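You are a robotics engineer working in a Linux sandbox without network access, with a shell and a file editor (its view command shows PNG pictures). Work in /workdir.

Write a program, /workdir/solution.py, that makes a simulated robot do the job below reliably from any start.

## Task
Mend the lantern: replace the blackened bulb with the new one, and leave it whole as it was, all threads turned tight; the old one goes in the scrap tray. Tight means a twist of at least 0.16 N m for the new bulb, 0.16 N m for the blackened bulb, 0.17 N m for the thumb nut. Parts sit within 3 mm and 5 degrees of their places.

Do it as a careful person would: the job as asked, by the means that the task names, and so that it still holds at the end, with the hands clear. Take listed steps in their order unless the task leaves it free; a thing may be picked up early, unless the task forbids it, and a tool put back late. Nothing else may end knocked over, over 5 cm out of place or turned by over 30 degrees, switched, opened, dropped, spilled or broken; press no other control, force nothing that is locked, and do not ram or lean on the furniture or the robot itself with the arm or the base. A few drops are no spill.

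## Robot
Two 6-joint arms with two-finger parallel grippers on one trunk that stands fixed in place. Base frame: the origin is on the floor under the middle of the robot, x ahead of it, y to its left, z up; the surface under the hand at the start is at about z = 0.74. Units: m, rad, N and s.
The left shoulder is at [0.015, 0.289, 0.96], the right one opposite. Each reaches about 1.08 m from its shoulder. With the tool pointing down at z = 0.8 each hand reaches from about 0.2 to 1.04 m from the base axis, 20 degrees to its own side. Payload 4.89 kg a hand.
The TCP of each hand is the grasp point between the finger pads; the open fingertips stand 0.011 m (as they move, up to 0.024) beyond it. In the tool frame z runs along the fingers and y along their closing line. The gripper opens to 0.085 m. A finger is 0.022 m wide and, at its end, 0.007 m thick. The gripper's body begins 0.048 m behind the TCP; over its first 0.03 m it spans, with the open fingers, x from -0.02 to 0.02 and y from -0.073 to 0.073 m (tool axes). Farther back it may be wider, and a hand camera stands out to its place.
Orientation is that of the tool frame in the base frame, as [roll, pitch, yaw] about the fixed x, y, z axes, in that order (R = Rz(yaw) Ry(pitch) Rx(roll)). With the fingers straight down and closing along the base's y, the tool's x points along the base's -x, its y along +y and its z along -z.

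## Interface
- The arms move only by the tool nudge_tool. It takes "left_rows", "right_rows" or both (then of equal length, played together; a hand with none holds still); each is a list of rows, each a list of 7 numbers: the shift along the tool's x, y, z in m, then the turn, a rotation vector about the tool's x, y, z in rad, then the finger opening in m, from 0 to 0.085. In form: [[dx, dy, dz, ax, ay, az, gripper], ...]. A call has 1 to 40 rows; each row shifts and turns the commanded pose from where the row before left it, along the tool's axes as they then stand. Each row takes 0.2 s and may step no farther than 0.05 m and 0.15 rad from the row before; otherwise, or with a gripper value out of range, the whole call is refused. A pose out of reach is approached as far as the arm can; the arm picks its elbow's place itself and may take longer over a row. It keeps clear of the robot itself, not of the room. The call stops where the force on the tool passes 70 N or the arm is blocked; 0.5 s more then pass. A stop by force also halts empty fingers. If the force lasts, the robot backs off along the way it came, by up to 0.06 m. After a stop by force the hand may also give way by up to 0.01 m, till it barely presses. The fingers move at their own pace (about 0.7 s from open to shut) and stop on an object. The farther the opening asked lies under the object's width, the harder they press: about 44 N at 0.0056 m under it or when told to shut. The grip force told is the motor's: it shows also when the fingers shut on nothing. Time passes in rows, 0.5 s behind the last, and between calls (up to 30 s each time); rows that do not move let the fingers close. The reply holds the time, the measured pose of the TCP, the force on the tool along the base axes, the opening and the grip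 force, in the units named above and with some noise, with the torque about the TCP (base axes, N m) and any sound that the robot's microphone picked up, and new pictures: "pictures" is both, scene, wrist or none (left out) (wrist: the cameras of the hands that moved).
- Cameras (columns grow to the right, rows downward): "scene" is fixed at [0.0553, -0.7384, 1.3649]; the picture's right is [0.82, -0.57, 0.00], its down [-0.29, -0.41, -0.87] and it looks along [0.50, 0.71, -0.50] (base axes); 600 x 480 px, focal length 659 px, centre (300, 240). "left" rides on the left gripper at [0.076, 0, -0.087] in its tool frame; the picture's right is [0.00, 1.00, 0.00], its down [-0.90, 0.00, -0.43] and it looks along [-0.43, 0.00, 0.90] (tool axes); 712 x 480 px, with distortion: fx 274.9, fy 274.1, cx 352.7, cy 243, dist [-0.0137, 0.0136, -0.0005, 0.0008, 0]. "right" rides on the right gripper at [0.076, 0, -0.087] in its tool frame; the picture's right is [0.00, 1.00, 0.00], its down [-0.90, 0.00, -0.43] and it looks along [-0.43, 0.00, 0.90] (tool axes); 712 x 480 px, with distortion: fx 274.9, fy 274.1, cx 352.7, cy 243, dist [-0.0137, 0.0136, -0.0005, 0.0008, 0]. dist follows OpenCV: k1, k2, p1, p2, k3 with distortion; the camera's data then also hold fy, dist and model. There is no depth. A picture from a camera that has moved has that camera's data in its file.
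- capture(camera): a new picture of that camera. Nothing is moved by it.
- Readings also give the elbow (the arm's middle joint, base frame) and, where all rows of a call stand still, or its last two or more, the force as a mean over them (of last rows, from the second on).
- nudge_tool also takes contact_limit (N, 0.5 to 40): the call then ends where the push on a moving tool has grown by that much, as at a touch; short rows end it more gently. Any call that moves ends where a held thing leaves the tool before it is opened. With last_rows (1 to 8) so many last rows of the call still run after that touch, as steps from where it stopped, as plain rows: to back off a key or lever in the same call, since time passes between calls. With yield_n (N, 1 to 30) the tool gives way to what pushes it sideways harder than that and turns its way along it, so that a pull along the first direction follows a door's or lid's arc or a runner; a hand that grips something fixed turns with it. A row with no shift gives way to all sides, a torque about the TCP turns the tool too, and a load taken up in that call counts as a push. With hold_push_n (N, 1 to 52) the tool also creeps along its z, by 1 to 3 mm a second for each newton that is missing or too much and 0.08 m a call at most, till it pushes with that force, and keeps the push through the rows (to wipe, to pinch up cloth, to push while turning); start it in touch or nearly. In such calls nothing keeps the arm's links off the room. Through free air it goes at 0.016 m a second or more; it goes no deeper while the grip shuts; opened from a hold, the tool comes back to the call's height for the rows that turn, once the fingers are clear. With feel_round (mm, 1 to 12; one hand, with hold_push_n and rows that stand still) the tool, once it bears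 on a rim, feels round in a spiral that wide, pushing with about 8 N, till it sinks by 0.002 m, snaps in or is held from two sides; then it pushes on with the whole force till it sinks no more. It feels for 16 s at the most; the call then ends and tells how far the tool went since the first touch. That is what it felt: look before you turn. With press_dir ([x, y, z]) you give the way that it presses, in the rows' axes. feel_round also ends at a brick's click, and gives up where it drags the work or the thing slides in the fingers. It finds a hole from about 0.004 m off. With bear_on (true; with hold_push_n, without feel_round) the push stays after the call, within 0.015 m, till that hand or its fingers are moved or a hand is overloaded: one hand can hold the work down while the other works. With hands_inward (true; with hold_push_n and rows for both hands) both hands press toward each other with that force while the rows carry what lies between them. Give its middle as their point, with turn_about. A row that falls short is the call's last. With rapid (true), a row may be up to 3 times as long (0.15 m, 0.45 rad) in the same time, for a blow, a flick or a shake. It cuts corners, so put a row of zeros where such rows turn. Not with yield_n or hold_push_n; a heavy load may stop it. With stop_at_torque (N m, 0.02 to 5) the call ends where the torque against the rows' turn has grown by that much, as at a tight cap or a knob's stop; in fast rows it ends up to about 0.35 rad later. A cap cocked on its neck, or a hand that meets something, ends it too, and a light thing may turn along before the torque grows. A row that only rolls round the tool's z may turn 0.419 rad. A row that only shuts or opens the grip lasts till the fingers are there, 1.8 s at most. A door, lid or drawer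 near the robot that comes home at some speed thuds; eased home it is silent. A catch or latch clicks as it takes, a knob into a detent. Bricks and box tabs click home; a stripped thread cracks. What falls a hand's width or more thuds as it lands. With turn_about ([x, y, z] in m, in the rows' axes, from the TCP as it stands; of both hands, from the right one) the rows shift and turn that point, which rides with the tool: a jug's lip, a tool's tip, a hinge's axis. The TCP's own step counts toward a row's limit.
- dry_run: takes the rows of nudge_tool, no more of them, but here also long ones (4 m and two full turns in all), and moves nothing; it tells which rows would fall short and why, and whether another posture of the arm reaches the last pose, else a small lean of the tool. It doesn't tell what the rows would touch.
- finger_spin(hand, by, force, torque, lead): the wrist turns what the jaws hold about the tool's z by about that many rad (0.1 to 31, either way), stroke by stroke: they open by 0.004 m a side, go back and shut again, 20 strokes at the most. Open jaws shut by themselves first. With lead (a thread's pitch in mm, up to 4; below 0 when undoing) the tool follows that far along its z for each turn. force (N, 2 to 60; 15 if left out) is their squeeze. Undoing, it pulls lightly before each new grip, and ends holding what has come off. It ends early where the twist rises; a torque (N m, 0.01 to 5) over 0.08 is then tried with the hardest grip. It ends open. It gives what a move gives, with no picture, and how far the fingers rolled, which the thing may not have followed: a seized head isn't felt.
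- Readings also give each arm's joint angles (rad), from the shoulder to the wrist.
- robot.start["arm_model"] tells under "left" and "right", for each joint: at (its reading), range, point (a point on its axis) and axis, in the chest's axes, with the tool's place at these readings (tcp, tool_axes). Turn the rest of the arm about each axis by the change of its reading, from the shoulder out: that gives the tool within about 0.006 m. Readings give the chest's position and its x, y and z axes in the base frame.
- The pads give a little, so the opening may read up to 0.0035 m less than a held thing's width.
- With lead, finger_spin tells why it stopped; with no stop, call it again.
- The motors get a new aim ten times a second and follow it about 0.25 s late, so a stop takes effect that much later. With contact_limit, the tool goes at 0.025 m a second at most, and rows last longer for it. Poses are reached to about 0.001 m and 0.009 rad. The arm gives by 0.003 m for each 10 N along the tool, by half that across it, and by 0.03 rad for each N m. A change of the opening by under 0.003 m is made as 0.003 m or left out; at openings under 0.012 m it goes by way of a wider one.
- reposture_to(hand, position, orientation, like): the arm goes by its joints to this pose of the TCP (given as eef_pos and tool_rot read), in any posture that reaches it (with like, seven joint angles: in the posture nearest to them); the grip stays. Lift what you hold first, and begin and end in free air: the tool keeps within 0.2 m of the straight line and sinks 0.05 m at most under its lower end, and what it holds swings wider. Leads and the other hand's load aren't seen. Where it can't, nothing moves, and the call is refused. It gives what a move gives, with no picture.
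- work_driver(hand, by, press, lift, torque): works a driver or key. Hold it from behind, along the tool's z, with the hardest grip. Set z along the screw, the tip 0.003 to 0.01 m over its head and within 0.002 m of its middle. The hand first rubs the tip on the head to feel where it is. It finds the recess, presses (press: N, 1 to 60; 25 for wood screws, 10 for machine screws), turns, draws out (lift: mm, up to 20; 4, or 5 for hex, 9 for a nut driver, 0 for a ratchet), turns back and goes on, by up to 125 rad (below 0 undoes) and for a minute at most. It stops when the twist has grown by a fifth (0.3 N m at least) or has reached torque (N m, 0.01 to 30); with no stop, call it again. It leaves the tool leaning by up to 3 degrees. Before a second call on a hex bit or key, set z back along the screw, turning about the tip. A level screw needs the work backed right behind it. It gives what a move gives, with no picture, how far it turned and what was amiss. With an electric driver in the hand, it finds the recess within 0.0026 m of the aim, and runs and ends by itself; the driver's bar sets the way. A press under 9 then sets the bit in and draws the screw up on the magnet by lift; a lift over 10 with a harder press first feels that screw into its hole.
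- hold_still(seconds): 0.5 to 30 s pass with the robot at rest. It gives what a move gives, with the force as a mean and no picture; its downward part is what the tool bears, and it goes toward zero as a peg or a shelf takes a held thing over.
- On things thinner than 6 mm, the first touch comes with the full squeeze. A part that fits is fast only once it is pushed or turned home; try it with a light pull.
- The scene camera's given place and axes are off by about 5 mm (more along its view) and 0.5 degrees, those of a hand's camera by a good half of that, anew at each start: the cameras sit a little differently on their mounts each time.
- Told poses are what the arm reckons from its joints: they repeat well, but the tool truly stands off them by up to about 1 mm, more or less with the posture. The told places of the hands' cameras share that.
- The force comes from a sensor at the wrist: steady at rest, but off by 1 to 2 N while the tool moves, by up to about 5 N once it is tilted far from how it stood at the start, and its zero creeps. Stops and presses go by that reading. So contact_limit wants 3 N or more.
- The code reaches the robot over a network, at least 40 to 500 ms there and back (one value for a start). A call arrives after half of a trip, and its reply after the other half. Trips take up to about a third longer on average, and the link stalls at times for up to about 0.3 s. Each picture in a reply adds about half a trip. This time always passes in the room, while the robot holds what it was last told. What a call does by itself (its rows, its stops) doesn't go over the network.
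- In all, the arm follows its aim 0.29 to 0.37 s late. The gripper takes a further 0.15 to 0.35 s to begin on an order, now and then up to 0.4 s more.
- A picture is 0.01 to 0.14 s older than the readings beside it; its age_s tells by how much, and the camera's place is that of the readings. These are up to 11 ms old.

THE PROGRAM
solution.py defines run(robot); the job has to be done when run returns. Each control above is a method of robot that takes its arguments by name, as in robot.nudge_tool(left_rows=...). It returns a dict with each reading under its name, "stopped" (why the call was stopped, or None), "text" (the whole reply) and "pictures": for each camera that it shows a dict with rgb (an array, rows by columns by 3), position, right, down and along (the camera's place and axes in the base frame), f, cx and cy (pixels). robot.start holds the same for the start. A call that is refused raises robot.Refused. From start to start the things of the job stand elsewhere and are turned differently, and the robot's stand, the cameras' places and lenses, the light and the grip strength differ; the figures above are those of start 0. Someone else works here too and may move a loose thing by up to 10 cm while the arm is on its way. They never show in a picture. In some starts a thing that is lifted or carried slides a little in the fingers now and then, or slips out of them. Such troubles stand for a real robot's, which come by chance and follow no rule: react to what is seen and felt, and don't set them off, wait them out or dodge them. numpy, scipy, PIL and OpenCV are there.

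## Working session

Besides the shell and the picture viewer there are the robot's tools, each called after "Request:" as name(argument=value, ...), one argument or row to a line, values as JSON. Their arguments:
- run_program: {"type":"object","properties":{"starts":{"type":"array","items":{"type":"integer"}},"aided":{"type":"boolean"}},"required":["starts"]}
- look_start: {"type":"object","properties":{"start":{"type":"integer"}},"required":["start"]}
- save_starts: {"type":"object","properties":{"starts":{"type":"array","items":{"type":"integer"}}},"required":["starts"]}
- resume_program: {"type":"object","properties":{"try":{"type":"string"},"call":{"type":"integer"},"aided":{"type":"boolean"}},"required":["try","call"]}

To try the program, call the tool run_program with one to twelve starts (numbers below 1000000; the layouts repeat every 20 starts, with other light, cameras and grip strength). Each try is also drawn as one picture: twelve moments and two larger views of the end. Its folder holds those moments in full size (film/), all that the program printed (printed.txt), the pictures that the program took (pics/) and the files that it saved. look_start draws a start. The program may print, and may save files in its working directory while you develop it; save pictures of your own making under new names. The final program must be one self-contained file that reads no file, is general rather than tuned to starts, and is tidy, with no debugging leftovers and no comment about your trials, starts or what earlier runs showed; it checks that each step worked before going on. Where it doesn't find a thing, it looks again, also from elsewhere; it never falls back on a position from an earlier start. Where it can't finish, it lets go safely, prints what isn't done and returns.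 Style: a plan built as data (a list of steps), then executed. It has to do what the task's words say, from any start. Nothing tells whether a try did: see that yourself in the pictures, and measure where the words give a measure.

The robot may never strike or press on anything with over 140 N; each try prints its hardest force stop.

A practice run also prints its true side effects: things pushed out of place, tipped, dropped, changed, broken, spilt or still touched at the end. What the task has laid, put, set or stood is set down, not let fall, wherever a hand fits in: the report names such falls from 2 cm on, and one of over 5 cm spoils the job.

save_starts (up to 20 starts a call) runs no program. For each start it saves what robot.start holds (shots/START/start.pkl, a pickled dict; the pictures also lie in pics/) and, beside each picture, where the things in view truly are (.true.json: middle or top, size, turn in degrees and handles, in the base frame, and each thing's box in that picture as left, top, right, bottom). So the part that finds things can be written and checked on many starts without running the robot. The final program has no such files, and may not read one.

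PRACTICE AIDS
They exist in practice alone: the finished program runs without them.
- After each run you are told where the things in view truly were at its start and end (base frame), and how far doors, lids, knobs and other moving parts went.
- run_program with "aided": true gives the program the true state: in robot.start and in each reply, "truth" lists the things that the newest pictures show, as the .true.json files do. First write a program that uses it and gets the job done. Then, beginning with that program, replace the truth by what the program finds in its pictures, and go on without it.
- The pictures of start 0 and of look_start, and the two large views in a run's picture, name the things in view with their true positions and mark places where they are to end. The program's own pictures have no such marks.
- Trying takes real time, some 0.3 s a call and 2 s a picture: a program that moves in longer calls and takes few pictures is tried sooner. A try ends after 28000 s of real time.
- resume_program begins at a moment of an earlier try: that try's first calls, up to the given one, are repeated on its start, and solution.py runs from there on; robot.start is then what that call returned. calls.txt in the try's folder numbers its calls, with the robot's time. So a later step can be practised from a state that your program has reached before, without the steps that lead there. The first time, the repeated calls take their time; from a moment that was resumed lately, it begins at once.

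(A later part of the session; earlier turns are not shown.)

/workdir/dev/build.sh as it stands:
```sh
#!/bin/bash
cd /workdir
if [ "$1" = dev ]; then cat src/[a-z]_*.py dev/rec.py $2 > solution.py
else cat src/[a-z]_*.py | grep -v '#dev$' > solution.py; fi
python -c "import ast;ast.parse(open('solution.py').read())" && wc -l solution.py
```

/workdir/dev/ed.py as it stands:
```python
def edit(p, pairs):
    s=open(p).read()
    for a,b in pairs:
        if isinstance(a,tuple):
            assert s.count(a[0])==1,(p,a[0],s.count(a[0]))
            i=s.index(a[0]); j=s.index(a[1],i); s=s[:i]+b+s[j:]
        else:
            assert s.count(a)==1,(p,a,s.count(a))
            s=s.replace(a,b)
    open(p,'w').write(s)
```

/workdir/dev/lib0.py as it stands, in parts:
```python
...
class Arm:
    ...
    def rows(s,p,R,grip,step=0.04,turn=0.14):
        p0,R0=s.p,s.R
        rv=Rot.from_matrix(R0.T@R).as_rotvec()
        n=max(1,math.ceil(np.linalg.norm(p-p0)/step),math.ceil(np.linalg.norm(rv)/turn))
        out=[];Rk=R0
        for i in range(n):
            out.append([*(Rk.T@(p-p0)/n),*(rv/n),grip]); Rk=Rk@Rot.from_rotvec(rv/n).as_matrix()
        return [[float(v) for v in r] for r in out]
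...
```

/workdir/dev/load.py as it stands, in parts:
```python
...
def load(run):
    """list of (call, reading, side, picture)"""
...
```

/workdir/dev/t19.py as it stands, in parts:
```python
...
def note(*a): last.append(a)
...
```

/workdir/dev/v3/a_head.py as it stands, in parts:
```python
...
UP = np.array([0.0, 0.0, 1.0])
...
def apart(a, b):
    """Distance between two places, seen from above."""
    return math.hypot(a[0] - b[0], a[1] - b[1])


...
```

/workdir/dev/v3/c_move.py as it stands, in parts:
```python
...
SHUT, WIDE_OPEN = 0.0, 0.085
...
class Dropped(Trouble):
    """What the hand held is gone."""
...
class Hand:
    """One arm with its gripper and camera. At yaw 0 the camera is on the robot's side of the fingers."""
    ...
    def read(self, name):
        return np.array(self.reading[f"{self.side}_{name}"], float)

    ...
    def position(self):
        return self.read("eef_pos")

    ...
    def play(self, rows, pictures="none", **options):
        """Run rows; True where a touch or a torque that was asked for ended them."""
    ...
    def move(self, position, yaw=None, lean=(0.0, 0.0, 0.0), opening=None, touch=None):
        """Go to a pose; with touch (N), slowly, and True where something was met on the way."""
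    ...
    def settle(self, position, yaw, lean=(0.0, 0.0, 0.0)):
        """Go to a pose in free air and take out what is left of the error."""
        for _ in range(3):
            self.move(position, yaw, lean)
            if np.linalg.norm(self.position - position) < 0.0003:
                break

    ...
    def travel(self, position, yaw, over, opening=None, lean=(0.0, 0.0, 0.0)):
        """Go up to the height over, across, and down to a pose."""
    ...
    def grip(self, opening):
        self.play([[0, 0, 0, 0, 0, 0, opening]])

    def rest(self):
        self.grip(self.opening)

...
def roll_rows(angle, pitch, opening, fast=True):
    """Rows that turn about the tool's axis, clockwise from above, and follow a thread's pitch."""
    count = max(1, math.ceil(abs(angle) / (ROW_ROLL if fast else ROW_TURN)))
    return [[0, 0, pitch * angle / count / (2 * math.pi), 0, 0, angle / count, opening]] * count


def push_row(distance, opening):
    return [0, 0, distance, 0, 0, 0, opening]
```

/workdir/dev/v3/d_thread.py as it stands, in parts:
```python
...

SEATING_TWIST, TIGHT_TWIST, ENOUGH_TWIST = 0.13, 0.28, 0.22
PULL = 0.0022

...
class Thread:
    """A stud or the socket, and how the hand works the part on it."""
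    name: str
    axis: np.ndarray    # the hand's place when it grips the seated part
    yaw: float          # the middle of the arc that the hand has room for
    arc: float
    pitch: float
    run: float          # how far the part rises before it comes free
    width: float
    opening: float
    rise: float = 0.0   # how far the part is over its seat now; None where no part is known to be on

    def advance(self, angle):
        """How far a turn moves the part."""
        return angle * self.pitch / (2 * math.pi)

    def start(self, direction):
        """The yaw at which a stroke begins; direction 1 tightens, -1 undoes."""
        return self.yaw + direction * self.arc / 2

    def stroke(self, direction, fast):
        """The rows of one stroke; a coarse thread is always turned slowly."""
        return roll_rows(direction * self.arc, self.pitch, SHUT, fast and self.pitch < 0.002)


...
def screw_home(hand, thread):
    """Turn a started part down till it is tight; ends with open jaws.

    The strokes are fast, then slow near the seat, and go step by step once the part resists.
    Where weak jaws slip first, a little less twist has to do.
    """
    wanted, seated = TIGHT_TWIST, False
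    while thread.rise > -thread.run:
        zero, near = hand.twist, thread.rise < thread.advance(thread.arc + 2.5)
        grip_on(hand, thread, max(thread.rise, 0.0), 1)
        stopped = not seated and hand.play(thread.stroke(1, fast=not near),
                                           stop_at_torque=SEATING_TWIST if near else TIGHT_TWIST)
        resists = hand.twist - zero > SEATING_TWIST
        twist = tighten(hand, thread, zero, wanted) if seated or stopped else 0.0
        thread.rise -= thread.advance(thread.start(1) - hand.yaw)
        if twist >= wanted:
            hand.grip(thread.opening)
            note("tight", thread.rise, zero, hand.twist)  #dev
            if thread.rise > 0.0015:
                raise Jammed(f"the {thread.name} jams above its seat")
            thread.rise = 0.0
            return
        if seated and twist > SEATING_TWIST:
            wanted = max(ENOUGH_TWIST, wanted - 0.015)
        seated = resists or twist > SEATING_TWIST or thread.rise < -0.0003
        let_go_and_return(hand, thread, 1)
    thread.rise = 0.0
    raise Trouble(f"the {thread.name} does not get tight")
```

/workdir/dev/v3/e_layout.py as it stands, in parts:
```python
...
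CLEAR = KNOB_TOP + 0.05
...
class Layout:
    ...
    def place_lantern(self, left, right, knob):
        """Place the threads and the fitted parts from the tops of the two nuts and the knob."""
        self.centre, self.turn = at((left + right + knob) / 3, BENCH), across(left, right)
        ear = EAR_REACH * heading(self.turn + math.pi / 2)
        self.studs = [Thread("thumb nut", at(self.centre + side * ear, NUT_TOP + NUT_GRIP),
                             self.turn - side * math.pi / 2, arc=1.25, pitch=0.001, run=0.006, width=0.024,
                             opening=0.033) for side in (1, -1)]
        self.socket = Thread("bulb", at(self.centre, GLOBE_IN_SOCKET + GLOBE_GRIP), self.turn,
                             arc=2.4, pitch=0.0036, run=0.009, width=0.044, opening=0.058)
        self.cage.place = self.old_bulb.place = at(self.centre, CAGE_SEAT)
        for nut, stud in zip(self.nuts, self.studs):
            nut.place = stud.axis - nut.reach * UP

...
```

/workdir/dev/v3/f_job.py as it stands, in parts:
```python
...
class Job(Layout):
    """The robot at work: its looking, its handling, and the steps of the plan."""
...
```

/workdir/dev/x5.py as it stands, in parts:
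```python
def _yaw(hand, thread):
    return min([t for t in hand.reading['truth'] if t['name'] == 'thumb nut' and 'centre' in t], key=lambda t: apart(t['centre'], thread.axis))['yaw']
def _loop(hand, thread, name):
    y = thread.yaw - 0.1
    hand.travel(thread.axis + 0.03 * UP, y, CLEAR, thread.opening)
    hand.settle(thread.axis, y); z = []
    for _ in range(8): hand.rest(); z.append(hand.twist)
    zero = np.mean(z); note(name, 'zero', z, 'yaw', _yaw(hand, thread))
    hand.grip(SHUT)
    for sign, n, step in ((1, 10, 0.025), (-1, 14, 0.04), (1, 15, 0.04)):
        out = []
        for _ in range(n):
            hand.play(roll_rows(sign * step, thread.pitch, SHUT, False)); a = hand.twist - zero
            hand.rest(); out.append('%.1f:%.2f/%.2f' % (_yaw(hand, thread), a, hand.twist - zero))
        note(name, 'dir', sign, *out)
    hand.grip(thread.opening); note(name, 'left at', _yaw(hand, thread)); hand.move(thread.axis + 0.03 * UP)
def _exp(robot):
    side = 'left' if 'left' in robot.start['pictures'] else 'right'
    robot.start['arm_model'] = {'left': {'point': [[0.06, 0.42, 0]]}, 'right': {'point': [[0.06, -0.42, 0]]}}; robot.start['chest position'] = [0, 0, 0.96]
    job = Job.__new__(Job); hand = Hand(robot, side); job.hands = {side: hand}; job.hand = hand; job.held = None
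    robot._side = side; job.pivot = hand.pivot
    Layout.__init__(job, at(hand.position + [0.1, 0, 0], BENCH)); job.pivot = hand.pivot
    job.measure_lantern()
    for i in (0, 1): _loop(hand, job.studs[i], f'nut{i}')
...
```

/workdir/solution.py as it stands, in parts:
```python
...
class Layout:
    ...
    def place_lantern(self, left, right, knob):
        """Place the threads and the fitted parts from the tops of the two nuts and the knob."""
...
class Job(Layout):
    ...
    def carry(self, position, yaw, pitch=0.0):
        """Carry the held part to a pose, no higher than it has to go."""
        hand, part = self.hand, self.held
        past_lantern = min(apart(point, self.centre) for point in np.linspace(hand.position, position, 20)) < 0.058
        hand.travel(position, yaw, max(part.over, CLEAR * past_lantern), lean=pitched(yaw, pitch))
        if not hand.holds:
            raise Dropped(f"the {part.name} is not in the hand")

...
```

```bash
cd /workdir; python - <<'EOF'
s=open('dev/x5.py').read()
i=s.index('def _loop'); j=s.index('def _exp')
s=s[:i]+'''def _loop(hand, thread, name):
    for k in range(3):
        y = thread.start(1) - 0.13 * k
        hand.travel(thread.axis + 0.03 * UP, y, CLEAR if k == 0 else 0.8, thread.opening)
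        hand.settle(thread.axis, y); hand.rest(); zero = hand.twist
        hand.grip(SHUT); out = []
        for _ in range(20):
            hand.play(roll_rows(0.04, thread.pitch, SHUT, False)); out.append('%.0f:%.2f' % (_yaw(hand, thread), hand.twist - zero))
            if 'crack' in hand.reading['text']: out.append('CRACK')
        note(name, k, *out)
        hand.grip(thread.opening); hand.move(thread.axis + 0.03 * UP)
'''+s[j:]
open('dev/x6.py','w').write(s)
EOF
dev/build.sh dev dev/x6.py
```

```text
1603 solution.py
```

Request:
resume_program(
  try="021_start130",
  call=575,
  aided=true,
)

```text
start 130: the program ran to its end; ended at 1356 s after 193 calls; force stops 0; side effects: none; picture: runs/025_start130/film.png
truly, at the start (base frame, m): caged glass middle [0.613, 0.04, 0.824], turned -90.0 degrees; new bulb middle [0.494, 0.129, 0.781], turned -103.0 degrees; thumb nut middle [0.613, 0.102, 0.782], turned -90.0 degrees; thumb nut middle [0.613, -0.022, 0.782], turned -90.0 degrees; blackened bulb middle [0.613, 0.04, 0.807], turned -90.0 degrees; scrap tray top [0.65, -0.113, 0.744], turned -89.0 degrees; green bus bar middle [0.638, -0.255, 0.747], turned 0.0 degrees; brown bus bar middle [0.638, -0.295, 0.747], turned 0.0 degrees; blue bus bar middle [0.638, -0.335, 0.747], turned 0.0 degrees; socket lid middle [0.722, 0.345, 0.794], turned to -0.0 degrees (shut 0.0, open 115.0); brown mailer right inner wall middle [0.543, 0.367, 0.741], turned to 0.0 degrees (shut 90.0, open 0.0); strip gland middle [0.578, -0.387, 0.752], turned -180.0 degrees; brown mailer right wall top middle [0.543, 0.404, 0.741], turned to 0.0 degrees (shut 90.0, open 0.0); scrap tray middle [0.65, -0.113, 0.757], turned 91.0 degrees; cartridge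 fuse middle [0.783, -0.31, 0.76], turned -90.0 degrees; green sample socket middle [0.718, 0.345, 0.768], turned -90.0 degrees
truly, at the end (base frame, m): caged glass middle [0.613, 0.041, 0.824], turned -91.0 degrees; new bulb middle [0.613, 0.04, 0.807], turned 92.0 degrees; thumb nut middle [0.613, -0.022, 0.782], turned -70.0 degrees; blackened bulb middle [0.65, -0.113, 0.781], turned 85.0 degrees; scrap tray top [0.65, -0.113, 0.744], turned -89.0 degrees; scrap tray middle [0.65, -0.113, 0.757], turned 91.0 degrees; bulb holder middle [0.488, 0.1, 0.75], turned -103.0 degrees; green bus bar middle [0.638, -0.255, 0.747], turned 0.0 degrees; brown bus bar middle [0.638, -0.295, 0.747], turned 0.0 degrees; lantern leaflet middle [0.908, 0.049, 0.873], turned -80.0 degrees; rocker switch middle [0.573, -0.52, 0.753], turned -90.0 degrees; blue bus bar middle [0.638, -0.335, 0.747], turned 0.0 degrees; terminal block middle [0.573, -0.465, 0.747], turned -90.0 degrees; strip gland middle [0.578, -0.387, 0.752], turned -180.0 degrees; strip base middle [0.668, -0.535, 0.769], turned -90.0 degrees; green sample socket middle [0.718, 0.345, 0.768], turned -90.0 degrees
truly, parts that move: socket lid turns from 0 (shut) to 115 (open) degrees: -0 at the start, -0 to -0 on the way, -0 at the end; brown mailer right inner wall turns from 90 (shut) to 0 (open) degrees: 0 at the start, 0 to 0 on the way, 0 at the end; brown mailer right wall top turns from 90 (shut) to 0 (open) degrees: 0 at the start, 0 to 0 on the way, 0 at the end; brown mailer right outer wall turns from 90 (shut) to 0 (open) degrees: -0 at the start, -0 to -0 on the way, -0 at the end; brown mailer right back ear turns from 90 (shut) to 0 (open) degrees: 0 at the start, 0 to 0 on the way, 0 at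 the end
```

```bash
cd /workdir; grep '^# nut' runs/025_start130/log.txt; grep -c 'sound\|heard' runs/025_start130/log.txt
```

```text
# nut0 0 -49:0.09 -49:0.06 -49:0.09 -49:0.20 -49:0.30 -49:0.30 -49:0.36 -49:0.38 -49:0.41 -49:0.42 -49:0.51 -49:0.45 -49:0.54 -49:0.53 -49:0.48 -49:0.39 -49:0.40 -49:0.40 -49:0.35 -49:0.32
# nut0 1 -49:0.30 -49:0.31 -49:0.26 -49:0.21 -49:0.19 -49:0.12 -49:0.09 -49:0.06 -49:0.20 -49:0.36 -49:0.43 -49:0.53 -49:0.49 -49:0.45 -49:0.43 -49:0.26 -49:0.38 -49:0.33 -49:0.29 -49:0.21
# nut0 2 -49:0.26 -49:0.24 -49:0.18 -49:0.13 -49:0.07 -49:0.03 -49:0.15 -49:0.31 -49:0.40 -49:0.52 -49:0.52 -49:0.43 -49:0.46 -49:0.40 -49:0.38 -49:0.35 -49:0.30 -49:0.20 -49:0.25 -49:0.19
# nut1 0 -50:0.42 -52:0.39 -55:0.46 -56:0.49 -57:0.43 -57:0.42 -58:0.26 -58:0.38 -59:0.38 -59:0.32 -59:0.31 -60:0.28 -60:0.22 -60:0.17 -60:0.15 -60:0.03 -60:0.11 -60:0.21 -60:0.37 -60:0.47
# nut1 1 -61:0.45 -61:0.53 -62:0.52 -62:0.44 -63:0.42 -63:0.38 -64:0.41 -64:0.31 -64:0.30 -64:0.23 -64:0.21 -64:0.20 -64:0.13 -64:0.10 -64:0.00 -64:0.09 -64:0.24 -65:0.37 -65:0.46 -66:0.49
# nut1 2 -66:0.55 -67:0.51 -67:0.41 -67:0.40 -68:0.38 -68:0.37 -68:0.36 -68:0.28 -68:0.27 -68:0.16 -68:0.17 -68:0.12 -68:0.09 -68:0.04 -68:0.21 -69:0.36 -69:0.45 -69:0.50 -70:0.50 -70:0.45
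0
```

```bash
cd /workdir; cat > /tmp/e1.py <<'EOF'
exec(open('/workdir/dev/ed.py').read())
edit('src/d_thread.py', [
('''SEATING_TWIST, TIGHT_TWIST, ENOUGH_TWIST = 0.13, 0.28, 0.22
''','''SEATING_TWIST = 0.13
'''),
('''    opening: float
    rise: float = 0.0 ''','''    opening: float
    twist: float        # to tighten it with, in N m: well over what counts as tight
    rise: float = 0.0 '''),
('wanted, seated = TIGHT_TWIST, False','wanted, seated = thread.twist, False'),
('SEATING_TWIST if near else TIGHT_TWIST)','SEATING_TWIST if near else 2 * SEATING_TWIST)'),
('wanted = max(ENOUGH_TWIST, wanted - 0.015)','wanted = max(0.8 * thread.twist, wanted - 0.015)'),
])
edit('src/e_layout.py', [
('opening=0.033) for side','opening=0.033, twist=0.33) for side'),
('width=0.044, opening=0.058)','width=0.044, opening=0.058, twist=0.28)'),
])
EOF
python /tmp/e1.py; cat > dev/x7.py <<'EOF'

_D = {'left': None, 'n': 0, 'plan': {}}
_carry, _play = Job.carry, Hand.play
def _carry2(self, position, yaw, pitch=0.0):
    key = (self.parts.index(self.held) if False else [i for i, p in enumerate(self.parts) if p is self.held][0], apart(position, self.centre) < 0.07)
    share = _D['plan'].pop(key, None)
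    if share is not None:
        over = self.held.over
        path = max(over - self.hand.position[2], 0) + apart(self.hand.position, position) + max(over - position[2], 0)
        _D['left'] = share * path
    try: _carry(self, position, yaw, pitch)
    finally: _D['left'] = None
def _play2(self, rows, pictures="none", **options):
    if _D['left'] is not None:
        for k, row in enumerate(rows):
            _D['left'] -= np.linalg.norm(row[:3])
            if _D['left'] <= 0:
                _D['left'] = None; w = self.width + 0.014
                new = [list(r) for r in rows[:k + 3]]
                for r in new[max(k - 1, 0):]: r[6] = w
                try: _play(self, new)
                except Trouble: pass
                try: _play(self, [push_row(0, SHUT)], pictures='wrist')
                except Trouble: pass
                self.opening = SHUT
                note('DROP at', (self.position * 1000).round())
                raise Dropped('test drop')
    return _play(self, rows, pictures, **options)
Job.carry, Hand.play = _carry2, _play2
_run0 = _run
def _exp(robot):
    rng = np.random.default_rng(int(abs(robot.start['pictures']['left']['rgb'][::7, ::7].astype(int).sum())))
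    # parts: 0 cage, 1 2 nuts, 3 old bulb, 4 new bulb; True = on the way to the lantern
    keys = [(0, False), (1, False), (2, False), (3, False), (4, True), (0, True), (1, True), (2, True)]
    for i in rng.choice(8, 3, replace=False, p=np.array([1, .6, .6, 1.3, 1.5, 1.5, .8, .8]) / 8.1):
        _D['plan'][keys[i]] = float(rng.uniform(0.03, 0.97))
    note('plan', _D['plan'])
    _run0(robot)
_run = _exp
EOF
dev/build.sh dev dev/x7.py; python dev/lint.py
```

```text
1621 solution.py
unused []
unused methods []
unknown attrs ['HALF', 'STEP']
long lines [498, 1538, 1559, 1562, 1563, 1571, 1572, 1574, 1587]
```

```bash
cd /tmp; python - <<'EOF'
import pickle,os
exec(open('/workdir/solution.py').read())
st=pickle.load(open('/workdir/shots/3/start.pkl','rb'))
class R:
    start=st; Refused=KeyError
    def __init__(s): s.r=dict(st); s.r['stopped']=None
    def nudge_tool(s,left_rows=None,**k):
        p=np.array(s.r['left_eef_pos']); A=Rotation.from_euler('xyz',s.r['left_tool_rot']).as_matrix()
        for row in left_rows:
            p=p+A@row[:3]; A=A@Rotation.from_rotvec(row[3:6]).as_matrix()
        s.r=dict(s.r,left_eef_pos=list(p),left_tool_rot=list(Rotation.from_matrix(A).as_euler('xyz'))); print(len(left_rows),np.round(p,3),[r[6] for r in left_rows][-4:]); return s.r
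job=Job(R()); job.place_lantern(np.array([.6,.1,.79]),np.array([.6,-.02,.79]),np.array([.6,.04,.87]))
job.hand.opening=SHUT; job.held=job.new_bulb; _D['plan'][(4,True)]=0.5
try: job.carry(job.socket.axis+0.035*UP,0.3)
except Dropped as e: print('ok',e)
print(open('log.txt').read())
EOF
```

```text
8 [0.6   0.04  0.928] [0.0993, 0.0993, 0.0993, 0.0993]
1 [0.6   0.04  0.928] [0.0]
ok test drop
# DROP at [600.  40. 928.]
```

Request:
run_program(
  starts=[134,135,136,137,138,139,140,141,142,147,150,153],
  aided=true,
)

```text
start 134: the program ran to its end; ended at 1396 s after 743 calls; force stops 0; side effects: none; picture: runs/026_start134/film.png
truly, at the start (base frame, m): caged glass middle [0.663, -0.06, 0.824], turned -90.0 degrees; new bulb middle [0.534, 0.011, 0.781], turned -100.0 degrees; thumb nut middle [0.663, 0.002, 0.782], turned -90.0 degrees; thumb nut middle [0.663, -0.122, 0.782], turned -90.0 degrees; blackened bulb middle [0.663, -0.06, 0.807], turned -90.0 degrees; scrap tray top [0.628, -0.23, 0.744], turned 90.0 degrees; socket lid middle [0.772, 0.245, 0.794], turned to -0.0 degrees (shut 0.0, open 115.0); brown mailer right inner wall middle [0.593, 0.267, 0.741], turned to 0.0 degrees (shut 90.0, open 0.0); green sample socket middle [0.768, 0.245, 0.768], turned -90.0 degrees; brown mailer right wall top middle [0.593, 0.304, 0.741], turned to 0.0 degrees (shut 90.0, open 0.0); scrap tray middle [0.628, -0.23, 0.757], turned -90.0 degrees; brown mailer right outer wall middle [0.593, 0.342, 0.741], turned to -0.0 degrees (shut 90.0, open 0.0); brown mailer right back ear middle [0.68, 0.356, 0.741], turned to 0.0 degrees (shut 90.0, open 0.0); bulb holder middle [0.529, -0.018, 0.75], turned -100.0 degrees; brown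 mailer right front ear middle [0.506, 0.356, 0.741], turned to -0.0 degrees (shut 90.0, open 0.0); green bus bar middle [0.688, -0.355, 0.747], turned 0.0 degrees
truly, at the end (base frame, m): caged glass middle [0.663, -0.059, 0.824], turned -90.0 degrees; new bulb middle [0.663, -0.06, 0.807], turned 156.0 degrees; thumb nut middle [0.663, 0.002, 0.782], turned 175.0 degrees; thumb nut middle [0.663, -0.122, 0.782], turned -33.0 degrees; blackened bulb middle [0.631, -0.23, 0.781], turned 83.0 degrees; scrap tray top [0.631, -0.23, 0.744], turned 90.0 degrees; brown mailer left front ear middle [0.506, 0.584, 0.741], turned to -0.0 degrees (shut 90.0, open 0.0); brown mailer front wall middle [0.505, 0.47, 0.741], turned to 0.0 degrees (shut 90.0, open 0.0); brown mailer left outer wall middle [0.593, 0.598, 0.741], turned to -0.0 degrees (shut 90.0, open 0.0); brown mailer left wall top middle [0.593, 0.636, 0.741], turned to 0.0 degrees (shut 90.0, open 0.0); brown mailer left inner wall middle [0.593, 0.673, 0.741], turned to 0.0 degrees (shut 90.0, open 0.0); bulb holder middle [0.522, -0.02, 0.75], turned -95.0 degrees; brown mailer middle [0.593, 0.47, 0.741], turned -90.0 degrees; brown mailer right front ear middle [0.506, 0.356, 0.741], turned to -0.0 degrees (shut 90.0, open 0.0); scrap tray middle [0.631, -0.23, 0.757], turned -90.0 degrees; brown mailer left back ear middle [0.68, 0.584, 0.741], turned to 0.0 degrees (shut 90.0, open 0.0)
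truly, parts that move: socket lid turns from 0 (shut) to 115 (open) degrees: -0 at the start, -0 to -0 on the way, -0 at the end; brown mailer right inner wall turns from 90 (shut) to 0 (open) degrees: 0 at the start, 0 to 0 on the way, 0 at the end; brown mailer right wall top turns from 90 (shut) to 0 (open) degrees: 0 at the start, 0 to 0 on the way, 0 at the end; brown mailer right outer wall turns from 90 (shut) to 0 (open) degrees: -0 at the start, -0 to -0 on the way, -0 at the end; brown mailer right back ear turns from 90 (shut) to 0 (open) degrees: 0 at the start, 0 to 0 on the way, 0 at the end; brown mailer right front ear turns from 90 (shut) to 0 (open) degrees: -0 at the start, -0 to -0 on the way, -0 at the end; brown mailer left front ear turns from 90 (shut) to 0 (open) degrees: -0 at the start, -0 to -0 on the way, -0 at the end; brown mailer front wall turns from 90 (shut) to 0 (open) degrees: 0 at the start, 0 to 0 on the way, 0 at the end
Trying to take the left nut off: test drop
Trying to take the left nut off: stopped in row 1 (right hand): the held thing left the tool; the commanded pose is now the measured one
Trying to take the right nut off: test drop
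Trying to put the cage on: test drop
The lantern is mended.

start 135: the program ran to its end; ended at 1200 s after 665 calls; force stops 0; side effects: none; picture: runs/026_start135/film.png
truly, at the start (base frame, m): caged glass middle [0.613, -0.06, 0.824], turned -90.0 degrees; new bulb middle [0.468, -0.117, 0.781], turned -103.0 degrees; thumb nut middle [0.613, 0.002, 0.782], turned -90.0 degrees; thumb nut middle [0.613, -0.122, 0.782], turned -90.0 degrees; blackened bulb middle [0.613, -0.06, 0.807], turned -90.0 degrees; scrap tray top [0.578, -0.23, 0.744], turned 90.0 degrees; socket lid middle [0.722, 0.245, 0.794], turned to -0.0 degrees (shut 0.0, open 115.0); green bus bar middle [0.638, -0.355, 0.747], turned 0.0 degrees; scrap tray middle [0.578, -0.23, 0.757], turned -90.0 degrees; brown bus bar middle [0.638, -0.395, 0.747], turned 0.0 degrees; blue bus bar middle [0.638, -0.435, 0.747], turned 0.0 degrees; strip gland middle [0.578, -0.487, 0.752], turned -180.0 degrees; green sample socket middle [0.718, 0.245, 0.768], turned -90.0 degrees; brown mailer right inner wall middle [0.543, 0.267, 0.741], turned to 0.0 degrees (shut 90.0, open 0.0); bulb holder middle [0.461, -0.146, 0.75], turned -103.0 degrees; brown mailer right wall top middle [0.543, 0.304, 0.741], turned to 0.0 degrees (shut 90.0, open 0.0)
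truly, at the end (base frame, m): caged glass middle [0.613, -0.059, 0.824], turned -90.0 degrees; new bulb middle [0.613, -0.06, 0.807], turned 167.0 degrees; thumb nut middle [0.613, 0.002, 0.782], turned -90.0 degrees; thumb nut middle [0.613, -0.122, 0.782], turned 22.0 degrees; blackened bulb middle [0.578, -0.23, 0.781], turned 84.0 degrees; scrap tray top [0.578, -0.23, 0.744], turned 90.0 degrees; brown mailer left front ear middle [0.456, 0.584, 0.741], turned to -0.0 degrees (shut 90.0, open 0.0); brown mailer front wall middle [0.455, 0.47, 0.741], turned to 0.0 degrees (shut 90.0, open 0.0); brown mailer left outer wall middle [0.543, 0.598, 0.741], turned to -0.0 degrees (shut 90.0, open 0.0); brown mailer left wall top middle [0.543, 0.636, 0.741], turned to 0.0 degrees (shut 90.0, open 0.0); brown mailer left inner wall middle [0.543, 0.673, 0.741], turned to 0.0 degrees (shut 90.0, open 0.0); brown mailer middle [0.543, 0.47, 0.741], turned -90.0 degrees; bulb holder middle [0.461, -0.146, 0.75], turned -103.0 degrees; brown mailer left back ear middle [0.63, 0.584, 0.741], turned to 0.0 degrees (shut 90.0, open 0.0); brown mailer right front ear middle [0.456, 0.356, 0.741], turned to -0.0 degrees (shut 90.0, open 0.0); brown mailer back wall middle [0.631, 0.47, 0.741], turned to -0.0 degrees (shut 90.0, open 0.0)
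truly, parts that move: socket lid turns from 0 (shut) to 115 (open) degrees: -0 at the start, -0 to -0 on the way, -0 at the end; brown mailer right inner wall turns from 90 (shut) to 0 (open) degrees: 0 at the start, 0 to 0 on the way, 0 at the end; brown mailer right wall top turns from 90 (shut) to 0 (open) degrees: 0 at the start, 0 to 0 on the way, 0 at the end; brown mailer left front ear turns from 90 (shut) to 0 (open) degrees: -0 at the start, -0 to -0 on the way, -0 at the end; brown mailer front wall turns from 90 (shut) to 0 (open) degrees: 0 at the start, 0 to 0 on the way, 0 at the end; brown mailer left outer wall turns from 90 (shut) to 0 (open) degrees: -0 at the start, -0 to -0 on the way, -0 at the end; brown mailer left wall top turns from 90 (shut) to 0 (open) degrees: 0 at the start, 0 to 0 on the way, 0 at the end; brown mailer left inner wall turns from 90 (shut) to 0 (open) degrees: 0 at the start, 0 to 0 on the way, 0 at the end
Trying to take the cage off: test drop
Trying to put the cage on: test drop
Trying to screw the left nut on: test drop
The lantern is mended.

start 136: the program ran to its end; ended at 1287 s after 656 calls; force stops 0; side effects: cl burnt was dropped, not set down; picture: runs/026_start136/film.png
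truly, at the start (base frame, m): caged glass middle [0.563, -0.06, 0.824], turned -90.0 degrees; new bulb middle [0.445, 0.01, 0.781], turned -120.0 degrees; thumb nut middle [0.563, 0.002, 0.782], turned -90.0 degrees; thumb nut middle [0.563, -0.122, 0.782], turned -90.0 degrees; blackened bulb middle [0.563, -0.06, 0.807], turned -90.0 degrees; scrap tray top [0.528, -0.23, 0.744], turned 90.0 degrees; socket lid middle [0.672, 0.245, 0.794], turned to -0.0 degrees (shut 0.0, open 115.0); green sample socket middle [0.668, 0.245, 0.768], turned -90.0 degrees; scrap tray middle [0.528, -0.23, 0.757], turned -90.0 degrees; green bus bar middle [0.588, -0.355, 0.747], turned 0.0 degrees; brown bus bar middle [0.588, -0.395, 0.747], turned 0.0 degrees; brown mailer right inner wall middle [0.493, 0.267, 0.741], turned to 0.0 degrees (shut 90.0, open 0.0); lantern leaflet middle [0.793, -0.033, 0.873], turned -70.0 degrees; blue bus bar middle [0.588, -0.435, 0.747], turned 0.0 degrees; strip gland middle [0.528, -0.487, 0.752], turned -180.0 degrees; brown mailer right wall top middle [0.493, 0.304, 0.741], turned to 0.0 degrees (shut 90.0, open 0.0)
truly, at the end (base frame, m): caged glass middle [0.563, -0.06, 0.824], turned -90.0 degrees; new bulb middle [0.563, -0.06, 0.807], turned 137.0 degrees; thumb nut middle [0.563, 0.002, 0.782], turned -85.0 degrees; thumb nut middle [0.563, -0.122, 0.782], turned -50.0 degrees; blackened bulb middle [0.528, -0.231, 0.781], turned 80.0 degrees; scrap tray top [0.528, -0.23, 0.744], turned 90.0 degrees; brown mailer left outer wall middle [0.493, 0.598, 0.741], turned to -0.0 degrees (shut 90.0, open 0.0); brown mailer front wall middle [0.405, 0.47, 0.741], turned to 0.0 degrees (shut 90.0, open 0.0); brown mailer middle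 [0.493, 0.47, 0.741], turned -90.0 degrees; brown mailer left back ear middle [0.58, 0.584, 0.741], turned to 0.0 degrees (shut 90.0, open 0.0); bulb holder middle [0.43, -0.016, 0.75], turned -120.0 degrees; brown mailer back wall middle [0.582, 0.47, 0.741], turned to -0.0 degrees (shut 90.0, open 0.0); brown mailer right front ear middle [0.406, 0.356, 0.741], turned to -0.0 degrees (shut 90.0, open 0.0); brown mailer right outer wall middle [0.493, 0.342, 0.741], turned to -0.0 degrees (shut 90.0, open 0.0); brown mailer left lid wing middle [0.668, 0.578, 0.741], turned to 0.0 degrees (shut 90.0, open 0.0); red sample socket middle [0.668, 0.695, 0.768], turned -90.0 degrees
truly, parts that move: socket lid turns from 0 (shut) to 115 (open) degrees: -0 at the start, -0 to -0 on the way, -0 at the end; brown mailer right inner wall turns from 90 (shut) to 0 (open) degrees: 0 at the start, 0 to 0 on the way, 0 at the end; brown mailer right wall top turns from 90 (shut) to 0 (open) degrees: 0 at the start, 0 to 0 on the way, 0 at the end; brown mailer front wall turns from 90 (shut) to 0 (open) degrees: 0 at the start, 0 to 0 on the way, 0 at the end; brown mailer left outer wall turns from 90 (shut) to 0 (open) degrees: -0 at the start, -0 to -0 on the way, -0 at the end; brown mailer left back ear turns from 90 (shut) to 0 (open) degrees: 0 at the start, 0 to 0 on the way, 0 at the end; brown mailer back wall turns from 90 (shut) to 0 (open) degrees: -0 at the start, -0 to -0 on the way, -0 at the end; brown mailer right front ear turns from 90 (shut) to 0 (open) degrees: -0 at the start, -0 to -0 on the way, -0 at the end
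Trying to take the cage off: test drop
Trying to put the blackened bulb in the tray: test drop
Trying to screw the left nut on: test drop
The lantern is mended.

start 137: the program ran to its end; ended at 1423 s after 773 calls; force stops 0; side effects: cl burnt was dropped, not set down; picture: runs/026_start137/film.png
truly, at the start (base frame, m): caged glass middle [0.613, 0.09, 0.824], turned -90.0 degrees; new bulb middle [0.491, 0.205, 0.781], turned -111.0 degrees; thumb nut middle [0.613, 0.152, 0.782], turned -90.0 degrees; thumb nut middle [0.613, 0.028, 0.782], turned -90.0 degrees; blackened bulb middle [0.613, 0.09, 0.807], turned -90.0 degrees; scrap tray top [0.578, -0.08, 0.744], turned 90.0 degrees; socket lid middle [0.722, 0.395, 0.794], turned to -0.0 degrees (shut 0.0, open 115.0); green sample socket middle [0.718, 0.395, 0.768], turned -90.0 degrees; lantern leaflet middle [0.78, 0.091, 0.873], turned -94.0 degrees; scrap tray middle [0.578, -0.08, 0.757], turned -90.0 degrees; brown mailer right inner wall middle [0.543, 0.417, 0.741], turned to 0.0 degrees (shut 90.0, open 0.0); green bus bar middle [0.638, -0.205, 0.747], turned 0.0 degrees; brown bus bar middle [0.638, -0.245, 0.747], turned 0.0 degrees; brown mailer right wall top middle [0.543, 0.454, 0.741], turned to 0.0 degrees (shut 90.0, open 0.0); brown mailer right back ear middle [0.63, 0.506, 0.741], turned to 0.0 degrees (shut 90.0, open 0.0); blue bus bar middle [0.638, -0.285, 0.747], turned 0.0 degrees
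truly, at the end (base frame, m): caged glass middle [0.613, 0.091, 0.824], turned -90.0 degrees; new bulb middle [0.613, 0.09, 0.807], turned 145.0 degrees; thumb nut middle [0.613, 0.152, 0.782], turned 54.0 degrees; thumb nut middle [0.613, 0.028, 0.782], turned 80.0 degrees; blackened bulb middle [0.579, -0.08, 0.781], turned 82.0 degrees; scrap tray top [0.578, -0.08, 0.744], turned 90.0 degrees; rocker switch middle [0.573, -0.47, 0.753], turned -90.0 degrees; terminal block middle [0.573, -0.415, 0.747], turned -90.0 degrees; bulb holder middle [0.48, 0.177, 0.75], turned -111.0 degrees; lantern leaflet middle [0.78, 0.091, 0.873], turned -94.0 degrees; scrap tray middle [0.578, -0.08, 0.757], turned -90.0 degrees; strip gland middle [0.578, -0.337, 0.752], turned -180.0 degrees; strip base middle [0.668, -0.485, 0.769], turned -90.0 degrees; neutral bar middle [0.563, -0.875, 0.751], turned -90.0 degrees; blue bus bar middle [0.638, -0.285, 0.747], turned 0.0 degrees
truly, parts that move: socket lid turns from 0 (shut) to 115 (open) degrees: -0 at the start, -0 to -0 on the way, -0 at the end; brown mailer right inner wall turns from 90 (shut) to 0 (open) degrees: 0 at the start, 0 to 0 on the way, 0 at the end; brown mailer right wall top turns from 90 (shut) to 0 (open) degrees: 0 at the start, 0 to 0 on the way, 0 at the end; brown mailer right back ear turns from 90 (shut) to 0 (open) degrees: 0 at the start, 0 to 0 on the way, 0 at the end; brown mailer right lid wing turns from 90 (shut) to 0 (open) degrees: 0 at the start, 0 to 0 on the way, 0 at the end; brown mailer right outer wall turns from 90 (shut) to 0 (open) degrees: -0 at the start, -0 to -0 on the way, -0 at the end; brown mailer right front ear turns from 90 (shut) to 0 (open) degrees: -0 at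 the start, -0 to -0 on the way, -0 at the end; brown mailer back wall turns from 90 (shut) to 0 (open) degrees: -0 at the start, -0 to -0 on the way, -0 at the end
Trying to take the left nut off: test drop
Trying to take the right nut off: test drop
Trying to put the blackened bulb in the tray: test drop
The lantern is mended.

start 138: the program ran to its end; ended at 988 s after 527 calls; force stops 0; side effects: cl burnt was dropped, not set down; picture: runs/026_start138/film.png
truly, at the start (base frame, m): caged glass middle [0.563, -0.01, 0.824], turned -90.0 degrees; new bulb middle [0.467, 0.02, 0.781], turned -111.0 degrees; thumb nut middle [0.563, 0.052, 0.782], turned -90.0 degrees; thumb nut middle [0.563, -0.072, 0.782], turned -90.0 degrees; blackened bulb middle [0.563, -0.01, 0.807], turned -90.0 degrees; scrap tray top [0.528, -0.18, 0.744], turned 90.0 degrees; socket lid middle [0.672, 0.295, 0.794], turned to -0.0 degrees (shut 0.0, open 115.0); scrap tray middle [0.528, -0.18, 0.757], turned -90.0 degrees; green bus bar middle [0.588, -0.305, 0.747], turned 0.0 degrees; green sample socket middle [0.668, 0.295, 0.768], turned -90.0 degrees; brown bus bar middle [0.588, -0.345, 0.747], turned 0.0 degrees; blue bus bar middle [0.588, -0.385, 0.747], turned 0.0 degrees; brown mailer right lid wing middle [0.668, 0.412, 0.741], turned to 0.0 degrees (shut 90.0, open 0.0); strip gland middle [0.528, -0.437, 0.752], turned -180.0 degrees; brown mailer right back ear middle [0.58, 0.406, 0.741], turned to 0.0 degrees (shut 90.0, open 0.0); bulb holder middle [0.456, -0.008, 0.75], turned -111.0 degrees
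truly, at the end (base frame, m): caged glass middle [0.519, 0.138, 0.794], turned -90.0 degrees; new bulb middle [0.467, 0.02, 0.781], turned -111.0 degrees; thumb nut middle [0.428, 0.09, 0.747], turned 19.0 degrees; thumb nut middle [0.438, -0.106, 0.747], turned -124.0 degrees; blackened bulb middle [0.503, -0.178, 0.764], turned 127.0 degrees; scrap tray top [0.527, -0.181, 0.744], turned 90.0 degrees; brown bus bar middle [0.588, -0.345, 0.747], turned 0.0 degrees; green bus bar middle [0.588, -0.305, 0.747], turned 0.0 degrees; blue bus bar middle [0.588, -0.385, 0.747], turned 0.0 degrees; strip gland middle [0.528, -0.437, 0.752], turned -180.0 degrees; brown mailer front wall middle [0.405, 0.52, 0.741], turned to 0.0 degrees (shut 90.0, open 0.0); brown mailer middle [0.493, 0.52, 0.741], turned -90.0 degrees; scrap tray middle [0.527, -0.181, 0.757], turned -90.0 degrees; cartridge fuse middle [0.733, -0.36, 0.76], turned -90.0 degrees; brown mailer left back ear middle [0.58, 0.634, 0.741], turned to 0.0 degrees (shut 90.0, open 0.0); fuse block middle [0.733, -0.36, 0.747], turned -90.0 degrees
truly, parts that move: socket lid turns from 0 (shut) to 115 (open) degrees: -0 at the start, -0 to -0 on the way, -0 at the end; brown mailer right lid wing turns from 90 (shut) to 0 (open) degrees: 0 at the start, 0 to 0 on the way, 0 at the end; brown mailer right back ear turns from 90 (shut) to 0 (open) degrees: 0 at the start, 0 to 0 on the way, 0 at the end; brown mailer right inner wall turns from 90 (shut) to 0 (open) degrees: 0 at the start, 0 to 0 on the way, 0 at the end; brown mailer right wall top turns from 90 (shut) to 0 (open) degrees: 0 at the start, 0 to 0 on the way, 0 at the end; brown mailer left front ear turns from 90 (shut) to 0 (open) degrees: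 -0 at the start, -0 to -0 on the way, -0 at the end; brown mailer left outer wall turns from 90 (shut) to 0 (open) degrees: -0 at the start, -0 to -0 on the way, -0 at the end; brown mailer left wall top turns from 90 (shut) to 0 (open) degrees: 0 at the start, 0 to 0 on the way, 0 at the end
Trying to take the right nut off: test drop
Trying to put the blackened bulb in the tray: test drop
Trying to put the blackened bulb in the tray: the blackened bulb is nowhere to be seen
Trying to put the blackened bulb in the tray: the blackened bulb is nowhere to be seen
Trying to put the blackened bulb in the tray: the blackened bulb is nowhere to be seen
Trying to put the blackened bulb in the tray: the blackened bulb is nowhere to be seen
Trying to put the blackened bulb in the tray: the blackened bulb is nowhere to be seen
Trying to put the blackened bulb in the tray: the blackened bulb is nowhere to be seen
Trying to put the blackened bulb in the tray: the blackened bulb is nowhere to be seen
Not done: put the blackened bulb in the tray; screw the new bulb in; put the cage on; screw the left nut on; screw the right nut on; see that the blackened bulb is still in the tray; draw the hand clear

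start 139: the program ran to its end; ended at 1025 s after 552 calls; force stops 0; side effects: cl bulb on the floor; cl burnt was dropped, not set down; picture: runs/026_start139/film.png
truly, at the start (base frame, m): caged glass middle [0.563, 0.14, 0.824], turned -90.0 degrees; new bulb middle [0.389, 0.165, 0.781], turned -89.0 degrees; thumb nut middle [0.563, 0.202, 0.782], turned -90.0 degrees; thumb nut middle [0.563, 0.078, 0.782], turned -90.0 degrees; blackened bulb middle [0.563, 0.14, 0.807], turned -90.0 degrees; scrap tray top [0.528, -0.03, 0.744], turned 90.0 degrees; scrap tray middle [0.528, -0.03, 0.757], turned -90.0 degrees; green bus bar middle [0.588, -0.155, 0.747], turned 0.0 degrees; socket lid middle [0.672, 0.445, 0.794], turned to -0.0 degrees (shut 0.0, open 115.0); brown bus bar middle [0.588, -0.195, 0.747], turned 0.0 degrees; blue bus bar middle [0.588, -0.235, 0.747], turned 0.0 degrees; green sample socket middle [0.668, 0.445, 0.768], turned -90.0 degrees; cartridge fuse middle [0.733, -0.21, 0.76], turned -90.0 degrees; strip gland middle [0.528, -0.287, 0.752], turned -180.0 degrees; brown mailer right lid wing middle [0.668, 0.562, 0.741], turned to 0.0 degrees (shut 90.0, open 0.0); brown mailer right back ear middle [0.58, 0.556, 0.741], turned to 0.0 degrees (shut 90.0, open 0.0)
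truly, at the end (base frame, m): caged glass middle [0.591, 0.382, 0.794], turned 19.0 degrees; thumb nut middle [0.562, 0.276, 0.747], turned 20.0 degrees; thumb nut middle [0.451, 0.056, 0.747], turned -146.0 degrees; blackened bulb middle [0.528, -0.03, 0.781], turned 80.0 degrees; scrap tray top [0.528, -0.03, 0.744], turned 90.0 degrees; brown bus bar middle [0.588, -0.195, 0.747], turned 0.0 degrees; green bus bar middle [0.588, -0.155, 0.747], turned 0.0 degrees; blue bus bar middle [0.588, -0.235, 0.747], turned 0.0 degrees; strip gland middle [0.528, -0.287, 0.752], turned -180.0 degrees; rocker switch middle [0.523, -0.42, 0.753], turned -90.0 degrees; scrap tray middle [0.528, -0.03, 0.757], turned -90.0 degrees; cartridge fuse middle [0.733, -0.21, 0.76], turned -90.0 degrees; fuse block middle [0.733, -0.21, 0.747], turned -90.0 degrees; terminal block middle [0.523, -0.365, 0.747], turned -90.0 degrees; strip base middle [0.618, -0.435, 0.769], turned -90.0 degrees; strip hood middle [0.733, -0.435, 0.759], turned -90.0 degrees
truly, parts that move: socket lid turns from 0 (shut) to 115 (open) degrees: -0 at the start, -0 to -0 on the way, -0 at the end; brown mailer right lid wing turns from 90 (shut) to 0 (open) degrees: 0 at the start, 0 to 0 on the way, 0 at the end; brown mailer right back ear turns from 90 (shut) to 0 (open) degrees: 0 at the start, 0 to 0 on the way, 0 at the end; brown mailer right wall top turns from 90 (shut) to 0 (open) degrees: 0 at the start, 0 to 0 on the way, 0 at the end; brown mailer right inner wall turns from 90 (shut) to 0 (open) degrees: 0 at the start, 0 to 0 on the way, 0 at the end; brown mailer right outer wall turns from 90 (shut) to 0 (open) degrees: -0 at the start, -0 to -0 on the way, -0 at the end; brown mailer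 right front ear turns from 90 (shut) to 0 (open) degrees: -0 at the start, -0 to -0 on the way, -0 at the end; brown mailer back wall turns from 90 (shut) to 0 (open) degrees: -0 at the start, -0 to -0 on the way, -0 at the end
Trying to take the cage off: test drop
Trying to put the blackened bulb in the tray: test drop
Trying to screw the new bulb in: the new bulb is nowhere to be seen
Trying to screw the new bulb in: the new bulb is nowhere to be seen
Trying to screw the new bulb in: the new bulb is nowhere to be seen
Trying to screw the new bulb in: the new bulb is nowhere to be seen
Trying to screw the new bulb in: the new bulb is nowhere to be seen
Trying to screw the new bulb in: the new bulb is nowhere to be seen
Trying to screw the new bulb in: the new bulb is nowhere to be seen
Trying to screw the new bulb in: the new bulb is nowhere to be seen
Not done: screw the new bulb in; put the cage on; screw the left nut on; screw the right nut on; see that the blackened bulb is still in the tray; draw the hand clear

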